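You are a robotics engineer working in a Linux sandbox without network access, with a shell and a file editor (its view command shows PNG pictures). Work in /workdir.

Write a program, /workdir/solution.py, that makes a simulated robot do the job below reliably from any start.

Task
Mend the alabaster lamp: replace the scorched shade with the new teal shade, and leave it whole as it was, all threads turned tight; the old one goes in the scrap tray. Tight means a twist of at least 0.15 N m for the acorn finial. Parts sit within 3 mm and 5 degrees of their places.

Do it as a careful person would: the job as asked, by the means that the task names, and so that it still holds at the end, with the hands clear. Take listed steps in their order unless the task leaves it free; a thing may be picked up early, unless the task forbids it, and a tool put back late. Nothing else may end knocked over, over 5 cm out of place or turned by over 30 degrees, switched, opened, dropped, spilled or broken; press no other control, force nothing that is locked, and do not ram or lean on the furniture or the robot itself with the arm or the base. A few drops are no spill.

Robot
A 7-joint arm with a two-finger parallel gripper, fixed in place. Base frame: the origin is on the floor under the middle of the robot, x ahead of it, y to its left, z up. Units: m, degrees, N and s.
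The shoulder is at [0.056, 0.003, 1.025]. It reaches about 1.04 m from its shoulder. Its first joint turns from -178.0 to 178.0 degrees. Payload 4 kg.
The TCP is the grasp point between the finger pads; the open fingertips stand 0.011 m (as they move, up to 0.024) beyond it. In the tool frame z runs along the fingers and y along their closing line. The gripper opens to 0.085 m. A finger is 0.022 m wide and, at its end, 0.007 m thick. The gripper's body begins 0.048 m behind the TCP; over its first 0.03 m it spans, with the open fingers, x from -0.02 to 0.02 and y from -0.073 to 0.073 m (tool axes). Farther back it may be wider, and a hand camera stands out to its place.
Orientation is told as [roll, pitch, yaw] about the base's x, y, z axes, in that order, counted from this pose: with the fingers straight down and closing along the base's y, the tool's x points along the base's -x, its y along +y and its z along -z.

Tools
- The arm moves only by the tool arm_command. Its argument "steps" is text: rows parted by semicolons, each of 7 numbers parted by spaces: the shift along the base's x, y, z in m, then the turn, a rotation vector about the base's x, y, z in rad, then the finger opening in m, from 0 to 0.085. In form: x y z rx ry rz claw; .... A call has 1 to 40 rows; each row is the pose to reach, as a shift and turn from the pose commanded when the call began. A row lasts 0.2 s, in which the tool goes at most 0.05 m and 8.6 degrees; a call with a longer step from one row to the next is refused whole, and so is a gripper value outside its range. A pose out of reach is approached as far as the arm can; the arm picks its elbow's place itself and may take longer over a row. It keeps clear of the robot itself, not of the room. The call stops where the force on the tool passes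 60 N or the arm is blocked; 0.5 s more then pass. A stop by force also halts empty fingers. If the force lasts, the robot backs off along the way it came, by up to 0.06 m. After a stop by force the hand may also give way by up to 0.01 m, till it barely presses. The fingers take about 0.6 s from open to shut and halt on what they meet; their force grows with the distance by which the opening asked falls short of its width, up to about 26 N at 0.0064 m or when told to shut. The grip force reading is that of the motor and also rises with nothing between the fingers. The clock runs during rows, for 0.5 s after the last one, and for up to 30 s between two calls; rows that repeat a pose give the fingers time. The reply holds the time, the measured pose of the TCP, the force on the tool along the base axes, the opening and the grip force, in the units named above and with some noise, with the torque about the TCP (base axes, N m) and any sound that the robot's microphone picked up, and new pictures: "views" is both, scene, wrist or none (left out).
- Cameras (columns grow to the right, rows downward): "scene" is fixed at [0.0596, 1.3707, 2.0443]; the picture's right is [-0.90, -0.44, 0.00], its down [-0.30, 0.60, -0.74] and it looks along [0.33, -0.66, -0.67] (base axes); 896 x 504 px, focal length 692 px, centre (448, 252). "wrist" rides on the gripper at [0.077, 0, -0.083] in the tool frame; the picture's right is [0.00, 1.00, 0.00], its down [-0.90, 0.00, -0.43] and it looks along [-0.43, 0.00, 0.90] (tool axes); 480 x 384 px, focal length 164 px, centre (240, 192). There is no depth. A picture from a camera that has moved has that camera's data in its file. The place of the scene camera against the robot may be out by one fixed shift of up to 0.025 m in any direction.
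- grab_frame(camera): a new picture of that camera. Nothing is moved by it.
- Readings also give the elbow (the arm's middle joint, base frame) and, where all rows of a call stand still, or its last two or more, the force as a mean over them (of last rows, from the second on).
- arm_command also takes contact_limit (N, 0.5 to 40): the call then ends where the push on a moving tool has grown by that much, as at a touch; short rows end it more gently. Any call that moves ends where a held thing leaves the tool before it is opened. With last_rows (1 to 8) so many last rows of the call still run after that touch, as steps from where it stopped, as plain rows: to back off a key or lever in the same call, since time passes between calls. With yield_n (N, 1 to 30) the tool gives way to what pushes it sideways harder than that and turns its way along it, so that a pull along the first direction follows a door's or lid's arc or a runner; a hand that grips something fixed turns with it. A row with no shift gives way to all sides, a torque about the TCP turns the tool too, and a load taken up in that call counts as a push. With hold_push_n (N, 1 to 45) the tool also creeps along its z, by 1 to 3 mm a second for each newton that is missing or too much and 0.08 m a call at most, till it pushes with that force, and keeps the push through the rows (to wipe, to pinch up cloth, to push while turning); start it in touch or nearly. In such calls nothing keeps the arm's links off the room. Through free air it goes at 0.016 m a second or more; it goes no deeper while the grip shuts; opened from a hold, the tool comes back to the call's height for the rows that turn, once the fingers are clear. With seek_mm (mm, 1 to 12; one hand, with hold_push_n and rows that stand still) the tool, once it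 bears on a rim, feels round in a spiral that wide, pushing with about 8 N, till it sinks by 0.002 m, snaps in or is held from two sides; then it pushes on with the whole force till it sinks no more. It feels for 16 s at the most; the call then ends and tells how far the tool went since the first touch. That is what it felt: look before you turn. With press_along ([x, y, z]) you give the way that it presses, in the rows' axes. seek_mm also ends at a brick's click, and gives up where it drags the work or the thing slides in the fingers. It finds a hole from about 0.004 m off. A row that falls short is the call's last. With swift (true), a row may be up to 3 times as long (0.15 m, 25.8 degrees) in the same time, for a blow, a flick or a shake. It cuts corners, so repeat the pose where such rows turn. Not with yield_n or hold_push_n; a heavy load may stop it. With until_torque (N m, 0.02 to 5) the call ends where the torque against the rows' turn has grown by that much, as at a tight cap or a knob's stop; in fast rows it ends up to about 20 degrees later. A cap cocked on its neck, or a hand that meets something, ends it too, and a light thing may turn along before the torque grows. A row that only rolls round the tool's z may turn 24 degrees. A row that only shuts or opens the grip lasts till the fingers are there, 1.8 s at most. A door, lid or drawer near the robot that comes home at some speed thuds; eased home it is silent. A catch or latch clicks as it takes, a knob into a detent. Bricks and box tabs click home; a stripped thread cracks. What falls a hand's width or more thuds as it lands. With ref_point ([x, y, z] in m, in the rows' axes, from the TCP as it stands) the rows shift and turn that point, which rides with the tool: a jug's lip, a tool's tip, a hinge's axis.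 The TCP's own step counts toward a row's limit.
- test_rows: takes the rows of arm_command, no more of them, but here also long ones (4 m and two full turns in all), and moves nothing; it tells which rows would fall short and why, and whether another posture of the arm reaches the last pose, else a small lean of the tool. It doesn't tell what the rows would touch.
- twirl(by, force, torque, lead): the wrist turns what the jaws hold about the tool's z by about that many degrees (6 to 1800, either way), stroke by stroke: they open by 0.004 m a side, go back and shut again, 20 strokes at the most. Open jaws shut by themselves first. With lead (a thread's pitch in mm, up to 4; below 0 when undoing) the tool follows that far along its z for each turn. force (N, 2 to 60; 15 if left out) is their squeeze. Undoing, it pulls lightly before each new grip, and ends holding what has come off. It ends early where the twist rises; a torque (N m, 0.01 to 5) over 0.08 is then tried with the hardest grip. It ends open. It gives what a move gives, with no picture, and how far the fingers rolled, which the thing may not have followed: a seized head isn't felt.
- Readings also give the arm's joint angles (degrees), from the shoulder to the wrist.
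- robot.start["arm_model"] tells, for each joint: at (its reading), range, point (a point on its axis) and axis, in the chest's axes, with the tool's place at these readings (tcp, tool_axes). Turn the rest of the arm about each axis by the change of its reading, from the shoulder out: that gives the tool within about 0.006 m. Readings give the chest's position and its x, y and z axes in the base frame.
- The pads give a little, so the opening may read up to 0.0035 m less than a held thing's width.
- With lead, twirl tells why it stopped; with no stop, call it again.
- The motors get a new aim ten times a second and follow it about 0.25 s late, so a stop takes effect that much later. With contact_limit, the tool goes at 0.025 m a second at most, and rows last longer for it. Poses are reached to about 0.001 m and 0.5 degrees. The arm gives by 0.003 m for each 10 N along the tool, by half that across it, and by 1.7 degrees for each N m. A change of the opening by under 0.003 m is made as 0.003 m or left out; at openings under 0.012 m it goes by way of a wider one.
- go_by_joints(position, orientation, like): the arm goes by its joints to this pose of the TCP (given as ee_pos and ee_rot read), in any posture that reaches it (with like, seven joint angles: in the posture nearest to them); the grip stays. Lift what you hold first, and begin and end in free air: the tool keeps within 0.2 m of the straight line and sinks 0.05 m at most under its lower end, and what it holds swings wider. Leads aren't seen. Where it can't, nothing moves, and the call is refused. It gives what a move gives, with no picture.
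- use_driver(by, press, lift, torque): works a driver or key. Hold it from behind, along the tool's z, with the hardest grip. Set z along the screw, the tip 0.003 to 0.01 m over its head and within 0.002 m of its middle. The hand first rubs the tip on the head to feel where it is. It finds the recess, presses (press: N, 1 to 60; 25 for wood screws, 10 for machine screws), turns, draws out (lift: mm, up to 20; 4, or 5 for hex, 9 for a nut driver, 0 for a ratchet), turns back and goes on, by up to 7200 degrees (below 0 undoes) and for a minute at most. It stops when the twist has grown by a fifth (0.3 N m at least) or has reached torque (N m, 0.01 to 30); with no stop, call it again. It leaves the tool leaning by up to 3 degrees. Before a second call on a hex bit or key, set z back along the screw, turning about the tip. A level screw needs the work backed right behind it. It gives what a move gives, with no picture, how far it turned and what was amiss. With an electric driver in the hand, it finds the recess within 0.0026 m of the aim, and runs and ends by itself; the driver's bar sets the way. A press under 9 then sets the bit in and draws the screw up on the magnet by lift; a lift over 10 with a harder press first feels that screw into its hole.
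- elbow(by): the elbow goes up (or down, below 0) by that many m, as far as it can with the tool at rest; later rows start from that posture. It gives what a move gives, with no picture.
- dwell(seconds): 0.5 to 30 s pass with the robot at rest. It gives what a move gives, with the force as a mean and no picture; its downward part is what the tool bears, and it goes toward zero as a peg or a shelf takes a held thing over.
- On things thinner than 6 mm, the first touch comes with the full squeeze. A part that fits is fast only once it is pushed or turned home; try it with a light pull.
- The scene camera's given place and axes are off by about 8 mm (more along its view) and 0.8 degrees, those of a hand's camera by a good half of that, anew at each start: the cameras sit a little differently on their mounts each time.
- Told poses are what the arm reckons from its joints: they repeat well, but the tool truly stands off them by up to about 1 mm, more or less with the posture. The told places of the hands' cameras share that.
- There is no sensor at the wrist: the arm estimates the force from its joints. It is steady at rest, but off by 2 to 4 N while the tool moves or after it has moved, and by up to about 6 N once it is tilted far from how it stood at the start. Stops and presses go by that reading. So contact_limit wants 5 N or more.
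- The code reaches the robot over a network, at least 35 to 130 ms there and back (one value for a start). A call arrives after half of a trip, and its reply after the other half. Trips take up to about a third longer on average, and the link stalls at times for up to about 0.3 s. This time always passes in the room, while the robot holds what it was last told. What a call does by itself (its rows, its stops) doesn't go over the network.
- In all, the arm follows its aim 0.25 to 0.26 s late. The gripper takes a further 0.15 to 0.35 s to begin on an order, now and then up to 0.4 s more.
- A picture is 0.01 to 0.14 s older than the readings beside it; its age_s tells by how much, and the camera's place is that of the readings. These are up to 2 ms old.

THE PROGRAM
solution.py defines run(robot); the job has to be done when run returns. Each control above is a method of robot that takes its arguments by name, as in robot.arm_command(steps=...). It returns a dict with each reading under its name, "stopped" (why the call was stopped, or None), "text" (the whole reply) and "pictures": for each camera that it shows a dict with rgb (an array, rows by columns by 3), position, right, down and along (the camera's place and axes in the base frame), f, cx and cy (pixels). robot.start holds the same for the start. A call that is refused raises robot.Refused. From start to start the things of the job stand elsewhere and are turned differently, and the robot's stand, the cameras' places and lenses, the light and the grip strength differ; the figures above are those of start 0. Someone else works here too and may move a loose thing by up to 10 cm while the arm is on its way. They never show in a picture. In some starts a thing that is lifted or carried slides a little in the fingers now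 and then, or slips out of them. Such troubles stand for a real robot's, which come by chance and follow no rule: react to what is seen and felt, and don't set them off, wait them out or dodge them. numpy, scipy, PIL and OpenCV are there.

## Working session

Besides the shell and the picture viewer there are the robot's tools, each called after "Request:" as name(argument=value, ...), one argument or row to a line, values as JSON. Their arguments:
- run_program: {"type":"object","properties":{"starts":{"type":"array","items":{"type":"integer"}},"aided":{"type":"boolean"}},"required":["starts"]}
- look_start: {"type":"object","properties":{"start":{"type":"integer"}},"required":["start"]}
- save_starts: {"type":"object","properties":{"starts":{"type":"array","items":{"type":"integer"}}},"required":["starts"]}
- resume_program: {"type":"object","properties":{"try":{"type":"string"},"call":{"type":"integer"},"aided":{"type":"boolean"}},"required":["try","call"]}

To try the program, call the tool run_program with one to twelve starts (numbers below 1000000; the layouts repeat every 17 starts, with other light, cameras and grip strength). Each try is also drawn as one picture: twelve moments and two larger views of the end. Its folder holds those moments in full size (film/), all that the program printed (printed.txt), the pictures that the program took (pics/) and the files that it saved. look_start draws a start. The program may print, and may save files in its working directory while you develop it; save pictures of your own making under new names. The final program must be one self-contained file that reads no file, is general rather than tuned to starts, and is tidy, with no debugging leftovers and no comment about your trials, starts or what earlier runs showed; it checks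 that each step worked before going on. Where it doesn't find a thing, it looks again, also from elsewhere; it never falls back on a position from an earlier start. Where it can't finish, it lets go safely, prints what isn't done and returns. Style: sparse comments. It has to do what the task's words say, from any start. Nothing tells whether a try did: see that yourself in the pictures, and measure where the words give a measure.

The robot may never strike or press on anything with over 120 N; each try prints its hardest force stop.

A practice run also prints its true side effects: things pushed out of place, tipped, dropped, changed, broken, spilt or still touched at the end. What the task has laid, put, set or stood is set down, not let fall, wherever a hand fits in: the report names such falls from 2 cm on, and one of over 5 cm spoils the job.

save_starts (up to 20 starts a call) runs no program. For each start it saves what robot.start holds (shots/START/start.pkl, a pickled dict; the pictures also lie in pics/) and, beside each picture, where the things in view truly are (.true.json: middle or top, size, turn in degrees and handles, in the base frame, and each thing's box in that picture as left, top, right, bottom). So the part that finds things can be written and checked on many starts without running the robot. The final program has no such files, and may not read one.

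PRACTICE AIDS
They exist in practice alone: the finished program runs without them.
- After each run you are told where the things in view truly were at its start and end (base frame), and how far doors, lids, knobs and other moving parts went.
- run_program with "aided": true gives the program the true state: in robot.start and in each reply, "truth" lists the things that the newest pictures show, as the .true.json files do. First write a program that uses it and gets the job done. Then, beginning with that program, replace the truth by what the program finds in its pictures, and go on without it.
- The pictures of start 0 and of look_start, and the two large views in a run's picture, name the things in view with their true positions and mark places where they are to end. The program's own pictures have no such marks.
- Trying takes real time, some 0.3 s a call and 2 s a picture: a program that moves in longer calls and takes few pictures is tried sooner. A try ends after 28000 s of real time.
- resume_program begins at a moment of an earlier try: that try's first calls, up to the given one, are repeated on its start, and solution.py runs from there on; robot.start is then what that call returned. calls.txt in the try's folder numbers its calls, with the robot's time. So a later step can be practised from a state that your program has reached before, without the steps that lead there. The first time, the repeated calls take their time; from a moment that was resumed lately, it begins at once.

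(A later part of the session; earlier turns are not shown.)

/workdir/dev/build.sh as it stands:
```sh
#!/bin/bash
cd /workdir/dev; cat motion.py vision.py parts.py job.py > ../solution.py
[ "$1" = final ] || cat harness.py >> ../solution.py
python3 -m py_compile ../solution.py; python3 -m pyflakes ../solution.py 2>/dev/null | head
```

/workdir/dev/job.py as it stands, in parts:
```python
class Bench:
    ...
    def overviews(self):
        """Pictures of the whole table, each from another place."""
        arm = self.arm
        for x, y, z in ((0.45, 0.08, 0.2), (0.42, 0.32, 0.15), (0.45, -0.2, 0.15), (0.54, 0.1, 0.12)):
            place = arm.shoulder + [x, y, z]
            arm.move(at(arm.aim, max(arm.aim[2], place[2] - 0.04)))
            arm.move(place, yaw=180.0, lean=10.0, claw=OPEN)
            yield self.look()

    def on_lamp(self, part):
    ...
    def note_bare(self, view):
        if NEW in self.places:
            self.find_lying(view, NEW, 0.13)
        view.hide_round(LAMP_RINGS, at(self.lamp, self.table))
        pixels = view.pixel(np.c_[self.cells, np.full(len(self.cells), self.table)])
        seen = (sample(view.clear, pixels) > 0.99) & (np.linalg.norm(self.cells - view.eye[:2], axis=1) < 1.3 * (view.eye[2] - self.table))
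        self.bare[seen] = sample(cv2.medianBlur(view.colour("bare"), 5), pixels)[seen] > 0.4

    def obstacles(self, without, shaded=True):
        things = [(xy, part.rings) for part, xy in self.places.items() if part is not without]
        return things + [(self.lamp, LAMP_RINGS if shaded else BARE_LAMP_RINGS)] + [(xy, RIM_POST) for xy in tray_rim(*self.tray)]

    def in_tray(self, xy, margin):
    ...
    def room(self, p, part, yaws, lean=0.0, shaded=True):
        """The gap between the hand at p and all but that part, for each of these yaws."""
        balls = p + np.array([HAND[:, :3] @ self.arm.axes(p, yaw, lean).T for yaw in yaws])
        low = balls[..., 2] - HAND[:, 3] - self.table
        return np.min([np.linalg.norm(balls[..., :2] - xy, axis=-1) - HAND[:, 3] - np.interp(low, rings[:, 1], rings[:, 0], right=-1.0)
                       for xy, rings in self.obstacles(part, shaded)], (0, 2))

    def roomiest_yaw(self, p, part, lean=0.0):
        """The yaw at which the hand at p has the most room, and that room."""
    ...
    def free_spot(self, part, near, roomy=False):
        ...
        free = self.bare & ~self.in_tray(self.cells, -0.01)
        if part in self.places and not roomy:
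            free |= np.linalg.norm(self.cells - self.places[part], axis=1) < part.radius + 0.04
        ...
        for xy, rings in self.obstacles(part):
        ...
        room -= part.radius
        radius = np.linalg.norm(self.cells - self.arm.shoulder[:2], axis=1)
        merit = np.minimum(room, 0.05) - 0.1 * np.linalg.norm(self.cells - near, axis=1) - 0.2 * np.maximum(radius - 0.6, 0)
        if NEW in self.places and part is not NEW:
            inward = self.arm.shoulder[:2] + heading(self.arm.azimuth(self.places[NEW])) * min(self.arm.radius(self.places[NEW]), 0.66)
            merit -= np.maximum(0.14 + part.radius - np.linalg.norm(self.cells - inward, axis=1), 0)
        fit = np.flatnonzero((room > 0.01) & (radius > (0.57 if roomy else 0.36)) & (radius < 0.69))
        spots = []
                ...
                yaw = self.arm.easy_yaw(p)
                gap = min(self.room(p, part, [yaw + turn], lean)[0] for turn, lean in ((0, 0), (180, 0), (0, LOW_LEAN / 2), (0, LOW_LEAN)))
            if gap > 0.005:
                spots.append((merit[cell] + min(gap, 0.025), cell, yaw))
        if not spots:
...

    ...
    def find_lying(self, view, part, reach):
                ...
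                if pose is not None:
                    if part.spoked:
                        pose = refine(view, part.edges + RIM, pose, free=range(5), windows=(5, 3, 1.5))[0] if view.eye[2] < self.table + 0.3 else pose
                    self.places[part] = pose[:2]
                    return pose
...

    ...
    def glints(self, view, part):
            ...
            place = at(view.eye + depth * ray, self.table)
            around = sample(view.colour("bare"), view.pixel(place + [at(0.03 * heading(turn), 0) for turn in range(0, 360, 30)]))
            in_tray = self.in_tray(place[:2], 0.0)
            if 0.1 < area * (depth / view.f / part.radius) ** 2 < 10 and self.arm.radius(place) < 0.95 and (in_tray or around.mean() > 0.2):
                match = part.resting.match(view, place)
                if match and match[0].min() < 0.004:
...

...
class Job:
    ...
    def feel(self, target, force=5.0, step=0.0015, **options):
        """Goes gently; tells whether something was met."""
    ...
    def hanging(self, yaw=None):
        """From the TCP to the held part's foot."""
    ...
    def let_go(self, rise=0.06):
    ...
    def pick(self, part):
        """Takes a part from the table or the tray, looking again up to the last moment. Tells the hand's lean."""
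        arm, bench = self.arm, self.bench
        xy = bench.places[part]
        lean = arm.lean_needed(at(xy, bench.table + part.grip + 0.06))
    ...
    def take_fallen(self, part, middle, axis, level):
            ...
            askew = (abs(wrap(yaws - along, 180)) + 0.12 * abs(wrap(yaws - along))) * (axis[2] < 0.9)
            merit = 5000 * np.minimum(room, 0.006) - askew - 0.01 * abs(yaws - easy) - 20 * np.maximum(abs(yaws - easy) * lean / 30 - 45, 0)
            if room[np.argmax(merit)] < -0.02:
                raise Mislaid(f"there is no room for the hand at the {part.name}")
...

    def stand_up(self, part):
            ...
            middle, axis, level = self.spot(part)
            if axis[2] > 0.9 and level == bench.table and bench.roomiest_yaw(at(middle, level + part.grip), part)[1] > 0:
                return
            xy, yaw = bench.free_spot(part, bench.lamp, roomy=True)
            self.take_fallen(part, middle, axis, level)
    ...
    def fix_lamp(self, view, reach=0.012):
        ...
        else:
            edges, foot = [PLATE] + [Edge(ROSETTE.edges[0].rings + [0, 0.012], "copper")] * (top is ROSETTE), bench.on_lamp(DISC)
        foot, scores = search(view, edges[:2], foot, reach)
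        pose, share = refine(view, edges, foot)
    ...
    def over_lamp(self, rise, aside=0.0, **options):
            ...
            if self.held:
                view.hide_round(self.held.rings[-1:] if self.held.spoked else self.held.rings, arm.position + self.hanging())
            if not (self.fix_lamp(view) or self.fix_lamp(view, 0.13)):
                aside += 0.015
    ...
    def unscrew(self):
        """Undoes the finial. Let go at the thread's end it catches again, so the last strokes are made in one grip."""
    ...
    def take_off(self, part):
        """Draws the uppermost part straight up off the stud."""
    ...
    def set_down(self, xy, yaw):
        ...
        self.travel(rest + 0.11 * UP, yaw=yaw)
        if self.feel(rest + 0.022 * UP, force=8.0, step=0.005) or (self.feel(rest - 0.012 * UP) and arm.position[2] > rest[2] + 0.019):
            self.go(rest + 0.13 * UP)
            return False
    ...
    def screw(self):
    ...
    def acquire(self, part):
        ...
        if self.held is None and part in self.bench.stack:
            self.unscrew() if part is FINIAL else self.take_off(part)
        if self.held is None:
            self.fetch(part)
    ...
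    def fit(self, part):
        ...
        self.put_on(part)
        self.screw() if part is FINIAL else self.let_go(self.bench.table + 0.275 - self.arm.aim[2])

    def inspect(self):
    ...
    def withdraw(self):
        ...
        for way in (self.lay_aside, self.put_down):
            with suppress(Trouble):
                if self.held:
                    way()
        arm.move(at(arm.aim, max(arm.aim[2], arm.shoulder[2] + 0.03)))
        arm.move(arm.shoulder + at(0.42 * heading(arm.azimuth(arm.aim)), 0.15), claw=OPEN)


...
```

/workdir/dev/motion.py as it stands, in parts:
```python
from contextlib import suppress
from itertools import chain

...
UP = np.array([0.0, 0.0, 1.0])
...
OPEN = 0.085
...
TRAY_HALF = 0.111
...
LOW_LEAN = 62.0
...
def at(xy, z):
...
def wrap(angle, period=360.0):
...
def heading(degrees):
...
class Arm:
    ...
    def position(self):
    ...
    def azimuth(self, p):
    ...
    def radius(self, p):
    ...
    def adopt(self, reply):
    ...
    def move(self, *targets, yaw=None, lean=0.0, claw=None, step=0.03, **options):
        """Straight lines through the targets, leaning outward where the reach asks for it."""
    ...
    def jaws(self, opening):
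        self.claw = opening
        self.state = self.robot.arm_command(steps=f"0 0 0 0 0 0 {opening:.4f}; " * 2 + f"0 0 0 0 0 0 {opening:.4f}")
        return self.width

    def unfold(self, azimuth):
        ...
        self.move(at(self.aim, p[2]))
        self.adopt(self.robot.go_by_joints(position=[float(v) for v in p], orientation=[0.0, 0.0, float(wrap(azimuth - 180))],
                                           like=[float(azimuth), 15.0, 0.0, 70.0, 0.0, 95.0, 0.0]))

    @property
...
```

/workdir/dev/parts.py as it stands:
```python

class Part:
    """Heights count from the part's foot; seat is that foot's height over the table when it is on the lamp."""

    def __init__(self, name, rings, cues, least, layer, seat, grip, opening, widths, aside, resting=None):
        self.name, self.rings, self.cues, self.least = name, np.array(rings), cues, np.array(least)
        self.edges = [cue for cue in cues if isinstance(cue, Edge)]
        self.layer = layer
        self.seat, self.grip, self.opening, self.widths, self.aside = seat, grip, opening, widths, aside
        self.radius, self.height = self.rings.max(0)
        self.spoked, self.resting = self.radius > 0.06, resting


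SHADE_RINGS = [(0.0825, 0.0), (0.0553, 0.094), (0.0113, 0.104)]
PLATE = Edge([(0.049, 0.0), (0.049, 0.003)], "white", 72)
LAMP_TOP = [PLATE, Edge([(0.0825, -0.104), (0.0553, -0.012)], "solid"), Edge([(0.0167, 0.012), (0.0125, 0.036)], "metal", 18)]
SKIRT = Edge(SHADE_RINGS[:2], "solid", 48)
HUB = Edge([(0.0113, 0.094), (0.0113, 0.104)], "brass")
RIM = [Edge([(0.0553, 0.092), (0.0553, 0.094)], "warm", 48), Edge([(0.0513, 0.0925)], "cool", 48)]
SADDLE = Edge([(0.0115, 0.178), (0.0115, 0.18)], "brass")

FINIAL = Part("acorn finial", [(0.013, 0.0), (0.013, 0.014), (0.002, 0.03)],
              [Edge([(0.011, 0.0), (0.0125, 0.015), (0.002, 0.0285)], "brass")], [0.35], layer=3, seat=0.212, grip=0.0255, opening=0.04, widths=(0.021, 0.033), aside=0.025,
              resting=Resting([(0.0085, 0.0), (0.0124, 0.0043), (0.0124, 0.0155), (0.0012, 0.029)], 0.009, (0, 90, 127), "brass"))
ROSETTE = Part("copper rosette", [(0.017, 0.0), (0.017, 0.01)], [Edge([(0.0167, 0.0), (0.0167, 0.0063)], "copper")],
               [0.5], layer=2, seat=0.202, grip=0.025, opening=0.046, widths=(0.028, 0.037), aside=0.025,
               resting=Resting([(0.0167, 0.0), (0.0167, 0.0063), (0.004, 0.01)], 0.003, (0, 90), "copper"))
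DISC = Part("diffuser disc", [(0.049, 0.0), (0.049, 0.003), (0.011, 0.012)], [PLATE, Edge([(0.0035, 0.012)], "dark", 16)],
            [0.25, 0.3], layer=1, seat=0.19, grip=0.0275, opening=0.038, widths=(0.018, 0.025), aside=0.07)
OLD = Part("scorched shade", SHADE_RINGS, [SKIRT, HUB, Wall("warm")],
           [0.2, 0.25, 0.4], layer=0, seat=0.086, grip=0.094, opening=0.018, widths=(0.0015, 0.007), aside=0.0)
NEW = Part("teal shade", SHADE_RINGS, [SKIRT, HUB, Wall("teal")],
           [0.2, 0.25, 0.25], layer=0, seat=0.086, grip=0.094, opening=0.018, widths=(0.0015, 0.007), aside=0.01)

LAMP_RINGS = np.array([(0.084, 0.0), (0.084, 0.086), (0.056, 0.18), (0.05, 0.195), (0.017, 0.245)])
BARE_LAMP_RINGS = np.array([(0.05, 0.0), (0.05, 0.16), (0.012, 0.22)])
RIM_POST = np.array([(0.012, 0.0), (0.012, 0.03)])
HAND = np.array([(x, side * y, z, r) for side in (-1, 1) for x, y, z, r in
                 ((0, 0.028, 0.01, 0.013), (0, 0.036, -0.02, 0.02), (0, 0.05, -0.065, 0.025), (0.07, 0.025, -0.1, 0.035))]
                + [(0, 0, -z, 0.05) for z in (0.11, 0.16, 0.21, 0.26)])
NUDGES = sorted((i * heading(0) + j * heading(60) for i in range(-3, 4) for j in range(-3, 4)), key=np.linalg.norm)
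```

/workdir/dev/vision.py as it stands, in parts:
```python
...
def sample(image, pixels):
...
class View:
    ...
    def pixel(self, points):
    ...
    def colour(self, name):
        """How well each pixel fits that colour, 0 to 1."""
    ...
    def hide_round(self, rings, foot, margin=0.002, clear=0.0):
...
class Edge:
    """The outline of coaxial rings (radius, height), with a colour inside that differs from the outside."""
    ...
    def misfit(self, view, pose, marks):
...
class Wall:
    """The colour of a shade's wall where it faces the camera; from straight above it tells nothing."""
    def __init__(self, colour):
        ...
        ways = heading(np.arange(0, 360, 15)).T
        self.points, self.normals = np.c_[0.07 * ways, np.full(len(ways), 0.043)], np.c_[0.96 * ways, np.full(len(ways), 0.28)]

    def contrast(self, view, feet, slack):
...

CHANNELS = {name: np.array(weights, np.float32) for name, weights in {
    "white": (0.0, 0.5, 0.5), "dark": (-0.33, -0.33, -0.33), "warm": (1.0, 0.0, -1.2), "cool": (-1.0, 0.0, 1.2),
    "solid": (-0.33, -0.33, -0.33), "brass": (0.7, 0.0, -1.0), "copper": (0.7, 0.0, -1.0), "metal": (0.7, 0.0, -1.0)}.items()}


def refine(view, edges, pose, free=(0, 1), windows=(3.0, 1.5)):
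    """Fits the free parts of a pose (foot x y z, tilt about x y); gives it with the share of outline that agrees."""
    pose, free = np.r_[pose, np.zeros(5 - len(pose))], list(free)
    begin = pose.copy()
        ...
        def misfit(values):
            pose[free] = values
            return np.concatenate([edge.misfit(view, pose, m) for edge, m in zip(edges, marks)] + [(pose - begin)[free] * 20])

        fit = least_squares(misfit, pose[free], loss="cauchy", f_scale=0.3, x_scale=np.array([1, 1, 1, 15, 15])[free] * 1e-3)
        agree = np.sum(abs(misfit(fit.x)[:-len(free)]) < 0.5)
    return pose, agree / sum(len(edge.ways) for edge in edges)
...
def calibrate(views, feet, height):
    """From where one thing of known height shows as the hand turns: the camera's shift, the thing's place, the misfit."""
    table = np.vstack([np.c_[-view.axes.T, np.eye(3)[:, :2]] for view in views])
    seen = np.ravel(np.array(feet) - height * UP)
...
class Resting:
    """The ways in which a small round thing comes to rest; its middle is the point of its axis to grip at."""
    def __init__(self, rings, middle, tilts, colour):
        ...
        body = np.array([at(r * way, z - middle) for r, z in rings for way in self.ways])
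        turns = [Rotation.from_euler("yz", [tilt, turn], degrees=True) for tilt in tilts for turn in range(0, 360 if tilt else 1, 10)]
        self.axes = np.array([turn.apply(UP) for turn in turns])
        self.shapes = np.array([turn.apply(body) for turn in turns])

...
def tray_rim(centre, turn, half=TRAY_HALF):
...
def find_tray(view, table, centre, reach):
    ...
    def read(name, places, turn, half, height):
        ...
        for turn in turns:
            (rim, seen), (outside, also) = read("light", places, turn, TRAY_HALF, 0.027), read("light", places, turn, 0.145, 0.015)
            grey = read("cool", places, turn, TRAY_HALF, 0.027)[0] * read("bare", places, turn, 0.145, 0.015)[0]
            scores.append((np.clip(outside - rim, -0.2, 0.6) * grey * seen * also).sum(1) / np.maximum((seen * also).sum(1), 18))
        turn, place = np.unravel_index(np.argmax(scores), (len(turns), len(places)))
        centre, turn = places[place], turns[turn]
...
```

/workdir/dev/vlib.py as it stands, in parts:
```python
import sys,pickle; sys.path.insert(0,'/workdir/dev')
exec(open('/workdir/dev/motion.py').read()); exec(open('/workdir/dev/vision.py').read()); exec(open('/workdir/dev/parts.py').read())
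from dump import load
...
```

```bash
cd /workdir/dev; mkdir -p v2; cp motion.py vision.py parts.py job.py v2/; cat > /tmp/ed.py <<'E'
def sub(f, pairs):
    p=f'/workdir/dev/{f}.py'; s=open(p).read()
    for a,b in pairs:
        assert s.count(a)==1, (f, s.count(a), a)
        s=s.replace(a,b)
    open(p,'w').write(s)
E
cat > /tmp/e1.py <<'E'
exec(open('/tmp/ed.py').read())
sub('motion',[
('from contextlib import suppress\n','"""Mends the alabaster lamp: takes it apart, swaps the shade, and builds it up again."""\nfrom contextlib import suppress\n'),
('''        self.adopt(self.robot.go_by_joints(position=[float(v) for v in p], orientation=[0.0, 0.0, float(wrap(azimuth - 180))],
                                           like=[float(azimuth), 15.0, 0.0, 70.0, 0.0, 95.0, 0.0]))
''','''        self.adopt(self.robot.go_by_joints(position=p.tolist(), orientation=[0.0, 0.0, float(wrap(azimuth - 180))],
                                           like=[float(azimuth), 15.0, 0.0, 70.0, 0.0, 95.0, 0.0]))
'''),
('''        self.state = self.robot.arm_command(steps=f"0 0 0 0 0 0 {opening:.4f}; " * 2 + f"0 0 0 0 0 0 {opening:.4f}")
''','''        self.state = self.robot.arm_command(steps="; ".join([f"0 0 0 0 0 0 {opening:.4f}"] * 3))
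'''),
])
sub('vision',[
('''        self.points, self.normals = np.c_[0.07 * ways, np.full(len(ways), 0.043)], np.c_[0.96 * ways, np.full(len(ways), 0.28)]
''','''        self.points = np.c_[0.07 * ways, np.full(len(ways), 0.043)]
        self.normals = np.c_[0.96 * ways, np.full(len(ways), 0.28)]
'''),
('''CHANNELS = {name: np.array(weights, np.float32) for name, weights in {
    "white": (0.0, 0.5, 0.5), "dark": (-0.33, -0.33, -0.33), "warm": (1.0, 0.0, -1.2), "cool": (-1.0, 0.0, 1.2),
    "solid": (-0.33, -0.33, -0.33), "brass": (0.7, 0.0, -1.0), "copper": (0.7, 0.0, -1.0), "metal": (0.7, 0.0, -1.0)}.items()}
''','''CHANNELS = {
    "white": (0.0, 0.5, 0.5),
    "warm": (1.0, 0.0, -1.2),
    "cool": (-1.0, 0.0, 1.2),
    **dict.fromkeys(("dark", "solid"), (-0.33, -0.33, -0.33)),
    **dict.fromkeys(("brass", "copper", "metal"), (0.7, 0.0, -1.0)),
}
'''),
('''            return np.concatenate([edge.misfit(view, pose, m) for edge, m in zip(edges, marks)] + [(pose - begin)[free] * 20])

        fit = least_squares(misfit, pose[free], loss="cauchy", f_scale=0.3, x_scale=np.array([1, 1, 1, 15, 15])[free] * 1e-3)
''','''            gaps = [edge.misfit(view, pose, found) for edge, found in zip(edges, marks)]
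            return np.concatenate(gaps + [(pose - begin)[free] * 20])

        scale = np.array([0.001, 0.001, 0.001, 0.015, 0.015])[free]
        fit = least_squares(misfit, pose[free], loss="cauchy", f_scale=0.3, x_scale=scale)
'''),
('''    """From where one thing of known height shows as the hand turns: the camera's shift, the thing's place, the misfit."""
''','''    """From where a thing of known height shows as the hand turns: the camera's shift, its place, the misfit."""
'''),
('''        turns = [Rotation.from_euler("yz", [tilt, turn], degrees=True) for tilt in tilts for turn in range(0, 360 if tilt else 1, 10)]
''','''        turns = [Rotation.from_euler("yz", [tilt, turn], degrees=True)
                 for tilt in tilts for turn in range(0, 360 if tilt else 1, 10)]
'''),
('''            (rim, seen), (outside, also) = read("light", places, turn, TRAY_HALF, 0.027), read("light", places, turn, 0.145, 0.015)
            grey = read("cool", places, turn, TRAY_HALF, 0.027)[0] * read("bare", places, turn, 0.145, 0.015)[0]
            scores.append((np.clip(outside - rim, -0.2, 0.6) * grey * seen * also).sum(1) / np.maximum((seen * also).sum(1), 18))
''','''            rim, rim_seen = read("light", places, turn, TRAY_HALF, 0.027)
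            outside, outside_seen = read("light", places, turn, 0.145, 0.015)
            grey = read("cool", places, turn, TRAY_HALF, 0.027)[0] * read("bare", places, turn, 0.145, 0.015)[0]
            seen = rim_seen * outside_seen
            scores.append((np.clip(outside - rim, -0.2, 0.6) * grey * seen).sum(1) / np.maximum(seen.sum(1), 18))
'''),
])
open('/workdir/dev/parts.py','w').write('''

class Part:
    """Heights count from the part's foot; seat is that foot's height over the table when it is on the lamp.

    rings are (radius, height); it counts as seen where each of its cues scores more than least."""

    def __init__(self, name, rings, cues, least, layer, seat, grip, opening, widths, aside, resting=None):
        self.name, self.rings, self.cues, self.least = name, np.array(rings), cues, np.array(least)
        self.edges = [cue for cue in cues if isinstance(cue, Edge)]
        self.layer, self.seat = layer, seat
        self.grip, self.opening, self.widths, self.aside = grip, opening, widths, aside
        self.radius = self.rings[:, 0].max()
        self.spoked, self.resting = self.radius > 0.06, resting


SHADE_RINGS = [(0.0825, 0.0), (0.0553, 0.094), (0.0113, 0.104)]
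SKIRT = Edge(SHADE_RINGS[:2], "solid", 48)
HUB = Edge([(0.0113, 0.094), (0.0113, 0.104)], "brass")
RIM = [Edge([(0.0553, 0.092), (0.0553, 0.094)], "warm", 48), Edge([(0.0513, 0.0925)], "cool", 48)]
SADDLE = Edge([(0.0115, 0.178), (0.0115, 0.18)], "brass")
PLATE = Edge([(0.049, 0.0), (0.049, 0.003)], "white", 72)
LAMP_TOP = [PLATE, Edge([(0.0825, -0.104), (0.0553, -0.012)], "solid"),
            Edge([(0.0167, 0.012), (0.0125, 0.036)], "metal", 18)]

FINIAL = Part(
    "acorn finial", [(0.013, 0.0), (0.013, 0.014), (0.002, 0.03)],
    [Edge([(0.011, 0.0), (0.0125, 0.015), (0.002, 0.0285)], "brass")], [0.35],
    layer=3, seat=0.212, grip=0.0255, opening=0.04, widths=(0.021, 0.033), aside=0.025,
    resting=Resting([(0.0085, 0.0), (0.0124, 0.0043), (0.0124, 0.0155), (0.0012, 0.029)], 0.009, (0, 90, 127), "brass"))
ROSETTE = Part(
    "copper rosette", [(0.017, 0.0), (0.017, 0.01)], [Edge([(0.0167, 0.0), (0.0167, 0.0063)], "copper")], [0.5],
    layer=2, seat=0.202, grip=0.025, opening=0.046, widths=(0.028, 0.037), aside=0.025,
    resting=Resting([(0.0167, 0.0), (0.0167, 0.0063), (0.004, 0.01)], 0.003, (0, 90), "copper"))
DISC = Part(
    "diffuser disc", [(0.049, 0.0), (0.049, 0.003), (0.011, 0.012)],
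    [PLATE, Edge([(0.0035, 0.012)], "dark", 16)], [0.25, 0.3],
    layer=1, seat=0.19, grip=0.0275, opening=0.038, widths=(0.018, 0.025), aside=0.07)
OLD = Part(
    "scorched shade", SHADE_RINGS, [SKIRT, HUB, Wall("warm")], [0.2, 0.25, 0.4],
    layer=0, seat=0.086, grip=0.094, opening=0.018, widths=(0.0015, 0.007), aside=0.0)
NEW = Part(
    "teal shade", SHADE_RINGS, [SKIRT, HUB, Wall("teal")], [0.2, 0.25, 0.25],
    layer=0, seat=0.086, grip=0.094, opening=0.018, widths=(0.0015, 0.007), aside=0.01)

LAMP_RINGS = np.array([(0.084, 0.0), (0.084, 0.086), (0.056, 0.18), (0.05, 0.195), (0.017, 0.245)])
BARE_LAMP_RINGS = np.array([(0.05, 0.0), (0.05, 0.16), (0.012, 0.22)])
RIM_POST = np.array([(0.012, 0.0), (0.012, 0.03)])
# The hand and wrist as balls (x, y, z, radius) in the tool's frame.
HAND = np.array([(x, side * y, z, r) for side in (-1, 1) for x, y, z, r in (
    (0, 0.028, 0.01, 0.013), (0, 0.036, -0.02, 0.02), (0, 0.05, -0.065, 0.025), (0.07, 0.025, -0.1, 0.035))]
    + [(0, 0, -z, 0.05) for z in (0.11, 0.16, 0.21, 0.26)])
NUDGES = sorted((i * heading(0) + j * heading(60) for i in range(-3, 4) for j in range(-3, 4)), key=np.linalg.norm)
''')
sub('job',[
('''        seen = (sample(view.clear, pixels) > 0.99) & (np.linalg.norm(self.cells - view.eye[:2], axis=1) < 1.3 * (view.eye[2] - self.table))
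''','''        steep = np.linalg.norm(self.cells - view.eye[:2], axis=1) < 1.3 * (view.eye[2] - self.table)
        seen = steep & (sample(view.clear, pixels) > 0.99)
'''),
('''        return things + [(self.lamp, LAMP_RINGS if shaded else BARE_LAMP_RINGS)] + [(xy, RIM_POST) for xy in tray_rim(*self.tray)]
''','''        things.append((self.lamp, LAMP_RINGS if shaded else BARE_LAMP_RINGS))
        return things + [(xy, RIM_POST) for xy in tray_rim(*self.tray)]
'''),
('''        return np.min([np.linalg.norm(balls[..., :2] - xy, axis=-1) - HAND[:, 3] - np.interp(low, rings[:, 1], rings[:, 0], right=-1.0)
                       for xy, rings in self.obstacles(part, shaded)], (0, 2))
''','''        gaps = [np.linalg.norm(balls[..., :2] - xy, axis=-1) - np.interp(low, rings[:, 1], rings[:, 0], right=-1.0)
                for xy, rings in self.obstacles(part, shaded)]
        return np.min(np.array(gaps) - HAND[:, 3], (0, 2))
'''),
('''        merit = np.minimum(room, 0.05) - 0.1 * np.linalg.norm(self.cells - near, axis=1) - 0.2 * np.maximum(radius - 0.6, 0)
''','''        merit = np.minimum(room, 0.05) - 0.1 * np.linalg.norm(self.cells - near, axis=1)
        merit -= 0.2 * np.maximum(radius - 0.6, 0)
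'''),
('''            inward = self.arm.shoulder[:2] + heading(self.arm.azimuth(self.places[NEW])) * min(self.arm.radius(self.places[NEW]), 0.66)
''','''            spare = self.places[NEW]
            inward = self.arm.shoulder[:2] + heading(self.arm.azimuth(spare)) * min(self.arm.radius(spare), 0.66)
'''),
('''                gap = min(self.room(p, part, [yaw + turn], lean)[0] for turn, lean in ((0, 0), (180, 0), (0, LOW_LEAN / 2), (0, LOW_LEAN)))
''','''                gap = min(self.room(p, part, [yaw + turn], lean)[0]
                          for turn, lean in ((0, 0), (180, 0), (0, LOW_LEAN / 2), (0, LOW_LEAN)))
'''),
('''                    if part.spoked:
                        pose = refine(view, part.edges + RIM, pose, free=range(5), windows=(5, 3, 1.5))[0] if view.eye[2] < self.table + 0.3 else pose
''','''                    if part.spoked and view.eye[2] < self.table + 0.3:
                        pose = refine(view, part.edges + RIM, pose, free=range(5), windows=(5, 3, 1.5))[0]
'''),
('''            around = sample(view.colour("bare"), view.pixel(place + [at(0.03 * heading(turn), 0) for turn in range(0, 360, 30)]))
            in_tray = self.in_tray(place[:2], 0.0)
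            if 0.1 < area * (depth / view.f / part.radius) ** 2 < 10 and self.arm.radius(place) < 0.95 and (in_tray or around.mean() > 0.2):
''','''            around = view.pixel(place + [at(0.03 * heading(turn), 0) for turn in range(0, 360, 30)])
            in_tray = self.in_tray(place[:2], 0.0)
            lies_low = in_tray or sample(view.colour("bare"), around).mean() > 0.2
            if lies_low and 0.1 < area * (depth / view.f / part.radius) ** 2 < 10 and self.arm.radius(place) < 0.95:
'''),
('''            merit = 5000 * np.minimum(room, 0.006) - askew - 0.01 * abs(yaws - easy) - 20 * np.maximum(abs(yaws - easy) * lean / 30 - 45, 0)
''','''            strain = 0.01 * abs(yaws - easy) + 20 * np.maximum(abs(yaws - easy) * lean / 30 - 45, 0)
            merit = 5000 * np.minimum(room, 0.006) + 20000 * np.minimum(room, 0.0) - askew - strain
'''),
('''            if axis[2] > 0.9 and level == bench.table and bench.roomiest_yaw(at(middle, level + part.grip), part)[1] > 0:
                return
''','''            stands = axis[2] > 0.9 and level == bench.table
            if stands and bench.roomiest_yaw(at(middle, level + part.grip), part)[1] > 0:
                return
'''),
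('''            edges, foot = [PLATE] + [Edge(ROSETTE.edges[0].rings + [0, 0.012], "copper")] * (top is ROSETTE), bench.on_lamp(DISC)
''','''            edges, foot = [PLATE], bench.on_lamp(DISC)
            if top is ROSETTE:
                edges.append(Edge(ROSETTE.edges[0].rings + [0, ROSETTE.seat - DISC.seat], "copper"))
'''),
('''                view.hide_round(self.held.rings[-1:] if self.held.spoked else self.held.rings, arm.position + self.hanging())
''','''                rings = self.held.rings[-1:] if self.held.spoked else self.held.rings
                view.hide_round(rings, arm.position + self.hanging())
'''),
('''        if self.feel(rest + 0.022 * UP, force=8.0, step=0.005) or (self.feel(rest - 0.012 * UP) and arm.position[2] > rest[2] + 0.019):
''','''        blocked = self.feel(rest + 0.022 * UP, force=8.0, step=0.005)
        if blocked or (self.feel(rest - 0.012 * UP) and arm.position[2] > rest[2] + 0.019):
'''),
('''            self.unscrew() if part is FINIAL else self.take_off(part)
''','''            if part is FINIAL:
                self.unscrew()
            else:
                self.take_off(part)
'''),
('''        self.screw() if part is FINIAL else self.let_go(self.bench.table + 0.275 - self.arm.aim[2])
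''','''        if part is FINIAL:
            self.screw()
        else:
            self.let_go(self.bench.table + 0.275 - self.arm.aim[2])
'''),
('''            with suppress(Trouble):
                if self.held:
                    way()
        arm.move(at(arm.aim, max(arm.aim[2], arm.shoulder[2] + 0.03)))
        arm.move(arm.shoulder + at(0.42 * heading(arm.azimuth(arm.aim)), 0.15), claw=OPEN)
''','''            with suppress(Trouble, arm.robot.Refused):
                if self.held:
                    way()
        with suppress(arm.robot.Refused):
            arm.move(at(arm.aim, max(arm.aim[2], arm.shoulder[2] + 0.03)))
            arm.move(arm.shoulder + at(0.42 * heading(arm.azimuth(arm.aim)), 0.15), claw=OPEN)
'''),
('''        arm, bench = self.arm, self.bench
        for way in (self.lay_aside, self.put_down):''','''        arm = self.arm
        for way in (self.lay_aside, self.put_down):'''),
])
E
python3 /tmp/e1.py; for f in motion vision parts job; do awk -v f=$f 'length>120{print f":"NR": "length}' $f.py; done; grep -n "\.height" motion.py vision.py parts.py job.py; ./build.sh; wc -l ../solution.py
```

```text
1393 ../solution.py
```

Request:
run_program(
  starts=[17,18,19,20,21,23,28,29,30,31,33],
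  aided=true,
)

```text
start 17: the program ran to its end; ended at 837 s after 197 calls; force stops 0; side effects: none; picture: runs/030_start17/film.png
truly, at the start (base frame, m): new teal shade middle [0.655, 0.508, 0.792], turned 167.0 degrees; diffuser disc middle [0.62, 0.2, 0.936], turned -90.0 degrees; copper rosette middle [0.62, 0.2, 0.947], turned -90.0 degrees; acorn finial middle [0.62, 0.2, 0.967], turned -90.0 degrees; scorched shade middle [0.62, 0.201, 0.878], turned -90.0 degrees; scrap tray top [0.6, -0.12, 0.743], turned -90.0 degrees
truly, at the end (base frame, m): new teal shade middle [0.621, 0.197, 0.878], turned 150.0 degrees; diffuser disc middle [0.62, 0.197, 0.936], turned -91.0 degrees; copper rosette middle [0.619, 0.197, 0.947], turned -106.0 degrees; acorn finial middle [0.619, 0.197, 0.967], turned -41.0 degrees; scorched shade middle [0.598, -0.118, 0.796], turned -124.0 degrees; pygmy bulb middle [0.619, 0.197, 0.859], turned -91.0 degrees; alabaster lamp base middle [0.619, 0.197, 0.85], turned -91.0 degrees
The lamp is mended.

start 18: the program ran to its end; ended at 729 s after 160 calls; force stops 0; side effects: none; picture: runs/030_start18/film.png
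truly, at the start (base frame, m): new teal shade middle [0.515, 0.488, 0.792], turned -60.0 degrees; diffuser disc middle [0.57, 0.2, 0.936], turned -90.0 degrees; copper rosette middle [0.57, 0.2, 0.947], turned -90.0 degrees; acorn finial middle [0.57, 0.2, 0.967], turned -90.0 degrees; scorched shade middle [0.57, 0.201, 0.878], turned -90.0 degrees; scrap tray top [0.55, -0.12, 0.743], turned -90.0 degrees; pygmy bulb middle [0.57, 0.2, 0.859], turned -90.0 degrees; scrap tray middle [0.55, -0.12, 0.755], turned -90.0 degrees; alabaster lamp base middle [0.57, 0.2, 0.85], turned -90.0 degrees
truly, at the end (base frame, m): new teal shade middle [0.57, 0.2, 0.878], turned -91.0 degrees; diffuser disc middle [0.57, 0.199, 0.936], turned -90.0 degrees; copper rosette middle [0.57, 0.199, 0.947], turned -91.0 degrees; acorn finial middle [0.57, 0.199, 0.967], turned -68.0 degrees; scorched shade middle [0.546, -0.114, 0.796], turned -126.0 degrees; scrap tray top [0.55, -0.12, 0.743], turned -90.0 degrees; pygmy bulb middle [0.57, 0.199, 0.859], turned -91.0 degrees; alabaster lamp base middle [0.57, 0.199, 0.85], turned -91.0 degrees
The lamp is mended.

start 19: the program ran to its end; ended at 545 s after 180 calls; force stops 0; side effects: mend rosette on the floor; picture: runs/030_start19/film.png
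truly, at the start (base frame, m): new teal shade middle [0.735, 0.466, 0.792], turned 157.0 degrees; diffuser disc middle [0.67, 0.15, 0.936], turned -90.0 degrees; copper rosette middle [0.67, 0.15, 0.947], turned -90.0 degrees; acorn finial middle [0.67, 0.15, 0.967], turned -90.0 degrees; scorched shade middle [0.67, 0.151, 0.878], turned -90.0 degrees; scrap tray top [0.65, -0.17, 0.743], turned -90.0 degrees; pygmy bulb middle [0.67, 0.15, 0.859], turned -90.0 degrees; scrap tray middle [0.65, -0.17, 0.755], turned -90.0 degrees
truly, at the end (base frame, m): new teal shade middle [0.67, 0.15, 0.878], turned 30.0 degrees; diffuser disc middle [0.518, 0.028, 0.746], turned -127.0 degrees; acorn finial middle [0.51, 0.159, 0.755], turned 86.0 degrees; scorched shade middle [0.646, -0.163, 0.796], turned -121.0 degrees; scrap tray top [0.65, -0.17, 0.743], turned -90.0 degrees; pygmy bulb middle [0.671, 0.151, 0.859], turned -90.0 degrees
Trying again: the copper rosette left the fingers.
Trying again: the teal shade doesn't go on to the stud as it is held.
Trying again: the diffuser disc left the fingers.
Stopped: the lamp's top is not to be seen. Not done: fitting the diffuser disc, fitting the copper rosette, fitting the acorn finial, the last check.

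start 20: the program ran to its end; ended at 426 s after 101 calls; force stops 0; side effects: none; picture: runs/030_start20/film.png
truly, at the start (base frame, m): new teal shade middle [0.623, 0.249, 0.792], turned -42.0 degrees; diffuser disc middle [0.62, 0.0, 0.936], turned -90.0 degrees; copper rosette middle [0.62, 0.0, 0.947], turned -90.0 degrees; acorn finial middle [0.62, 0.0, 0.967], turned -90.0 degrees; scorched shade middle [0.62, 0.001, 0.878], turned -90.0 degrees; scrap tray top [0.6, -0.32, 0.743], turned -90.0 degrees; pygmy bulb middle [0.62, 0.0, 0.859], turned -90.0 degrees
truly, at the end (base frame, m): new teal shade middle [0.599, -0.004, 0.796], turned -51.0 degrees; diffuser disc middle [0.502, 0.481, 0.746], turned -42.0 degrees; copper rosette middle [0.471, -0.081, 0.745], turned 159.0 degrees; acorn finial middle [0.481, 0.089, 0.755], turned 66.0 degrees; scorched shade middle [0.599, -0.309, 0.796], turned -121.0 degrees; scrap tray top [0.6, -0.32, 0.743], turned -90.0 degrees; pygmy bulb middle [0.62, 0.0, 0.859], turned -89.0 degrees; alabaster lamp base middle [0.62, 0.0, 0.85], turned -89.0 degrees
Stopped: there is no free place for the teal shade. Not done: fitting the teal shade, fitting the diffuser disc, fitting the copper rosette, fitting the acorn finial, the last check.

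start 21: the program ran to its end; ended at 799 s after 185 calls; force stops 0; side effects: none; picture: runs/030_start21/film.png
truly, at the start (base frame, m): new teal shade middle [0.637, 0.495, 0.792], turned -27.0 degrees; diffuser disc middle [0.67, 0.2, 0.936], turned -90.0 degrees; copper rosette middle [0.67, 0.2, 0.947], turned -90.0 degrees; acorn finial middle [0.67, 0.2, 0.967], turned -90.0 degrees; scorched shade middle [0.67, 0.201, 0.878], turned -90.0 degrees; scrap tray top [0.65, -0.12, 0.743], turned -90.0 degrees; scrap tray middle [0.65, -0.12, 0.755], turned -90.0 degrees
truly, at the end (base frame, m): new teal shade middle [0.67, 0.202, 0.878], turned -90.0 degrees; diffuser disc middle [0.67, 0.201, 0.936], turned -134.0 degrees; copper rosette middle [0.67, 0.2, 0.947], turned -88.0 degrees; acorn finial middle [0.67, 0.2, 0.967], turned -48.0 degrees; scorched shade middle [0.651, -0.122, 0.796], turned -122.0 degrees; pygmy bulb middle [0.67, 0.2, 0.859], turned -90.0 degrees
The lamp is mended.

start 23: the program ran to its end; ended at 856 s after 221 calls; force stops 0; side effects: none; picture: runs/030_start23/film.png
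truly, at the start (base frame, m): new teal shade middle [0.476, 0.346, 0.792], turned -162.0 degrees; diffuser disc middle [0.57, 0.05, 0.936], turned -90.0 degrees; copper rosette middle [0.57, 0.05, 0.947], turned -90.0 degrees; acorn finial middle [0.57, 0.05, 0.967], turned -90.0 degrees; scorched shade middle [0.57, 0.051, 0.878], turned -90.0 degrees; scrap tray top [0.55, -0.27, 0.743], turned -90.0 degrees; pygmy bulb middle [0.57, 0.05, 0.859], turned -90.0 degrees; alabaster lamp base middle [0.57, 0.05, 0.85], turned -90.0 degrees
truly, at the end (base frame, m): new teal shade middle [0.572, 0.049, 0.878], turned 150.0 degrees; diffuser disc middle [0.571, 0.05, 0.936], turned -104.0 degrees; copper rosette middle [0.572, 0.05, 0.947], turned -105.0 degrees; acorn finial middle [0.572, 0.05, 0.967], turned -55.0 degrees; scorched shade middle [0.554, -0.265, 0.796], turned -125.0 degrees; scrap tray top [0.55, -0.27, 0.743], turned -90.0 degrees; pygmy bulb middle [0.572, 0.05, 0.859], turned -91.0 degrees; alabaster lamp base middle [0.572, 0.05, 0.85], turned -91.0 degrees
Trying again: the copper rosette left the fingers.
The lamp is mended.

start 28: the program ran to its end; ended at 716 s after 159 calls; force stops 0; side effects: none; picture: runs/030_start28/film.png
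truly, at the start (base frame, m): new teal shade middle [0.61, 0.438, 0.792], turned -8.0 degrees; diffuser disc middle [0.57, 0.05, 0.936], turned -90.0 degrees; copper rosette middle [0.57, 0.05, 0.947], turned -90.0 degrees; acorn finial middle [0.57, 0.05, 0.967], turned -90.0 degrees; scorched shade middle [0.57, 0.051, 0.878], turned -90.0 degrees; scrap tray top [0.55, -0.27, 0.743], turned -90.0 degrees; pygmy bulb middle [0.57, 0.05, 0.859], turned -90.0 degrees; alabaster lamp base middle [0.57, 0.05, 0.85], turned -90.0 degrees
truly, at the end (base frame, m): new teal shade middle [0.57, 0.051, 0.878], turned -91.0 degrees; diffuser disc middle [0.571, 0.05, 0.936], turned -88.0 degrees; copper rosette middle [0.571, 0.05, 0.947], turned -85.0 degrees; acorn finial middle [0.57, 0.051, 0.967], turned -56.0 degrees; scorched shade middle [0.547, -0.257, 0.796], turned -125.0 degrees; scrap tray top [0.55, -0.27, 0.743], turned -90.0 degrees; pygmy bulb middle [0.57, 0.051, 0.859], turned -91.0 degrees; alabaster lamp base middle [0.57, 0.051, 0.85], turned -91.0 degrees
The lamp is mended.

start 29: the program ran to its end; ended at 808 s after 204 calls; force stops 0; side effects: none; picture: runs/030_start29/film.png
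truly, at the start (base frame, m): new teal shade middle [0.549, 0.412, 0.792], turned -178.0 degrees; diffuser disc middle [0.57, 0.05, 0.936], turned -90.0 degrees; copper rosette middle [0.57, 0.05, 0.947], turned -90.0 degrees; acorn finial middle [0.57, 0.05, 0.967], turned -90.0 degrees; scorched shade middle [0.57, 0.051, 0.878], turned -90.0 degrees; scrap tray top [0.55, -0.27, 0.743], turned -90.0 degrees; pygmy bulb middle [0.57, 0.05, 0.859], turned -90.0 degrees
truly, at the end (base frame, m): new teal shade middle [0.57, 0.053, 0.878], turned 150.0 degrees; diffuser disc middle [0.569, 0.054, 0.936], turned -92.0 degrees; copper rosette middle [0.569, 0.054, 0.947], turned -84.0 degrees; acorn finial middle [0.569, 0.053, 0.967], turned -53.0 degrees; scorched shade middle [0.546, -0.261, 0.796], turned -126.0 degrees; scrap tray top [0.55, -0.27, 0.743], turned -90.0 degrees; pygmy bulb middle [0.569, 0.053, 0.859], turned -90.0 degrees; alabaster lamp base middle [0.569, 0.053, 0.85], turned -90.0 degrees
The lamp is mended.

start 30: the program ran to its end; ended at 793 s after 188 calls; force stops 0; side effects: none; picture: runs/030_start30/film.png
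truly, at the start (base frame, m): new teal shade middle [0.692, 0.408, 0.792], turned 82.0 degrees; diffuser disc middle [0.67, 0.15, 0.936], turned -90.0 degrees; copper rosette middle [0.67, 0.15, 0.947], turned -90.0 degrees; acorn finial middle [0.67, 0.15, 0.967], turned -90.0 degrees; scorched shade middle [0.67, 0.151, 0.878], turned -90.0 degrees; scrap tray top [0.65, -0.17, 0.743], turned -90.0 degrees
truly, at the end (base frame, m): new teal shade middle [0.669, 0.149, 0.878], turned 30.0 degrees; diffuser disc middle [0.668, 0.149, 0.936], turned -79.0 degrees; copper rosette middle [0.668, 0.149, 0.947], turned -76.0 degrees; acorn finial middle [0.669, 0.149, 0.967], turned -45.0 degrees; scorched shade middle [0.644, -0.163, 0.796], turned -122.0 degrees; scrap tray top [0.65, -0.17, 0.743], turned -90.0 degrees; pygmy bulb middle [0.669, 0.149, 0.859], turned -90.0 degrees
Trying again: the teal shade isn't where it was.
The lamp is mended.

start 31: the program ran to its end; ended at 750 s after 166 calls; force stops 0; side effects: none; picture: runs/030_start31/film.png
truly, at the start (base frame, m): new teal shade middle [0.573, 0.445, 0.792], turned 77.0 degrees; diffuser disc middle [0.57, 0.15, 0.936], turned -90.0 degrees; copper rosette middle [0.57, 0.15, 0.947], turned -90.0 degrees; acorn finial middle [0.57, 0.15, 0.967], turned -90.0 degrees; scorched shade middle [0.57, 0.151, 0.878], turned -90.0 degrees; scrap tray top [0.55, -0.17, 0.743], turned -90.0 degrees
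truly, at the end (base frame, m): new teal shade middle [0.57, 0.151, 0.878], turned 31.0 degrees; diffuser disc middle [0.57, 0.151, 0.936], turned -89.0 degrees; copper rosette middle [0.57, 0.151, 0.947], turned -129.0 degrees; acorn finial middle [0.57, 0.151, 0.967], turned -57.0 degrees; scorched shade middle [0.553, -0.162, 0.796], turned -126.0 degrees; scrap tray top [0.55, -0.17, 0.743], turned -90.0 degrees; pygmy bulb middle [0.57, 0.151, 0.859], turned -90.0 degrees; alabaster lamp base middle [0.57, 0.151, 0.85], turned -90.0 degrees
The lamp is mended.

start 33: the program ran to its end; ended at 1326 s after 338 calls; force stops 0; side effects: none; picture: runs/030_start33/film.png
truly, at the start (base frame, m): new teal shade middle [0.586, 0.328, 0.792], turned -117.0 degrees; diffuser disc middle [0.57, 0.05, 0.936], turned -90.0 degrees; copper rosette middle [0.57, 0.05, 0.947], turned -90.0 degrees; acorn finial middle [0.57, 0.05, 0.967], turned -90.0 degrees; scorched shade middle [0.57, 0.051, 0.878], turned -90.0 degrees; scrap tray top [0.55, -0.27, 0.743], turned -90.0 degrees; pygmy bulb middle [0.57, 0.05, 0.859], turned -90.0 degrees
truly, at the end (base frame, m): new teal shade middle [0.569, 0.05, 0.878], turned 149.0 degrees; diffuser disc middle [0.568, 0.05, 0.936], turned -85.0 degrees; copper rosette middle [0.568, 0.05, 0.947], turned -55.0 degrees; acorn finial middle [0.568, 0.05, 0.967], turned 82.0 degrees; scorched shade middle [0.549, -0.258, 0.796], turned -125.0 degrees; scrap tray top [0.55, -0.27, 0.743], turned -90.0 degrees; pygmy bulb middle [0.568, 0.05, 0.859], turned -91.0 degrees; alabaster lamp base middle [0.568, 0.05, 0.85], turned -91.0 degrees
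Trying again: the acorn finial left the fingers.
Trying again: the acorn finial left the fingers.
Trying again: the acorn finial left the fingers.
The lamp is mended.
```

```bash
cd /workdir/runs; grep -n "fshad" 030_start20/trace.txt | head -1; awk '/fshad/{on=1} on' 030_start20/trace.txt | cut -c1-180 | head -70
```

```text
98:399 fshad:fetch>pick  [0.6007, 0.2373, 0.9297] [0.0, 0.0, -156.3] w0.018 F[3.0, -0.4, 1.1]   
399 fshad:fetch>pick  [0.6007, 0.2373, 0.9297] [0.0, 0.0, -156.3] w0.018 F[3.0, -0.4, 1.1]   
  pic 16 fetch>pick
    find_lying: teal shade [623.3, 248.4, 741.4] tilt [ 0.1 -0.1] err[0.3, -0.6] tilt0
400 fshad:fetch>pick  [0.5983, 0.2404, 0.9299] [-0.1, 0.0, -162.6] w0.018 F[2.6, 0.8, -1.0]   
403 fshad:fetch>pick>feel  [0.5984, 0.2408, 0.8848] [-0.1, 0.0, -162.5] w0.018 F[1.4, 0.4, 2.0]   
  pic 17 fetch>pick
    find_lying: teal shade [622.9, 248.5, 740.5] tilt [ 0.2 -0.2] err[-0.1, -0.5] tilt0
407 fshad:fetch>pick>feel  [0.5976, 0.2406, 0.8341] [-0.1, 0.0, -162.5] w0.018 F[1.0, 1.7, 0.9]   
  pic 18 fetch>pick
    find_lying: teal shade [622.8, 248.4, 739.6] tilt [ 0.2 -0.3] err[-0.2, -0.6] tilt0
409 fshad:fetch>pick>shut_on  [0.5977, 0.2408, 0.834] [-0.1, 0.0, -162.5] w0.0036 F[1.0, 1.5, 0.6]   
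410 fshad:fetch  [0.5983, 0.2403, 0.8644] [-0.1, 0.0, -162.5] w0.0036 F[2.0, -0.5, -1.4]   
416 fshad:put_on>over_lamp  [0.5875, 0.0189, 1.084] [0.0, 0.1, 150.2] w0.0036 F[2.1, -0.5, 1.2]   
  pic 19 put_on>over_lamp
    fix_lamp: True [618.3, 0.7] err[-1.7, 0.7] tilt0
418 fshad:put_on>over_lamp  [0.5872, 0.0188, 0.9746] [0.0, 0.1, 150.3] w0.0036 F[2.1, -0.3, 0.2]   
  pic 20 put_on>over_lamp
    fix_lamp: True [617.8, 0.6] err[-2.2, 0.6] tilt0
  pic 21 put_on
    fix_held: False offset [-26.5, 1.6, -98.1] err[4.6, -4.8] tilt10
  pic 22 put_on>lay_aside
  pic 23 withdraw>lay_aside
420 fshad:withdraw>feel  [0.5878, 0.0185, 0.9661] [-0.2, 0.7, 150.2] w0.0036 F[2.7, -1.4, 1.5] stopped in row 6: the force on the tool changed by as much as was aske  
422 fshad:withdraw>let_go  [0.5869, 0.0192, 0.9659] [0.1, 0.1, 150.2] w0.018 F[2.3, 0.4, -0.6]   
423 fshad:withdraw>let_go  [0.587, 0.0189, 1.0263] [0.1, 0.1, 150.2] w0.018 F[3.6, -0.3, -0.8]   
424 fshad:withdraw  [0.5873, 0.0189, 1.055] [0.1, 0.1, 150.2] w0.018 F[3.4, -0.1, -2.6]   
426 fshad:withdraw  [0.4801, 0.0147, 1.1749] [0.2, 0.2, 150.3] w0.0851 F[2.0, -2.0, -0.2]   
```

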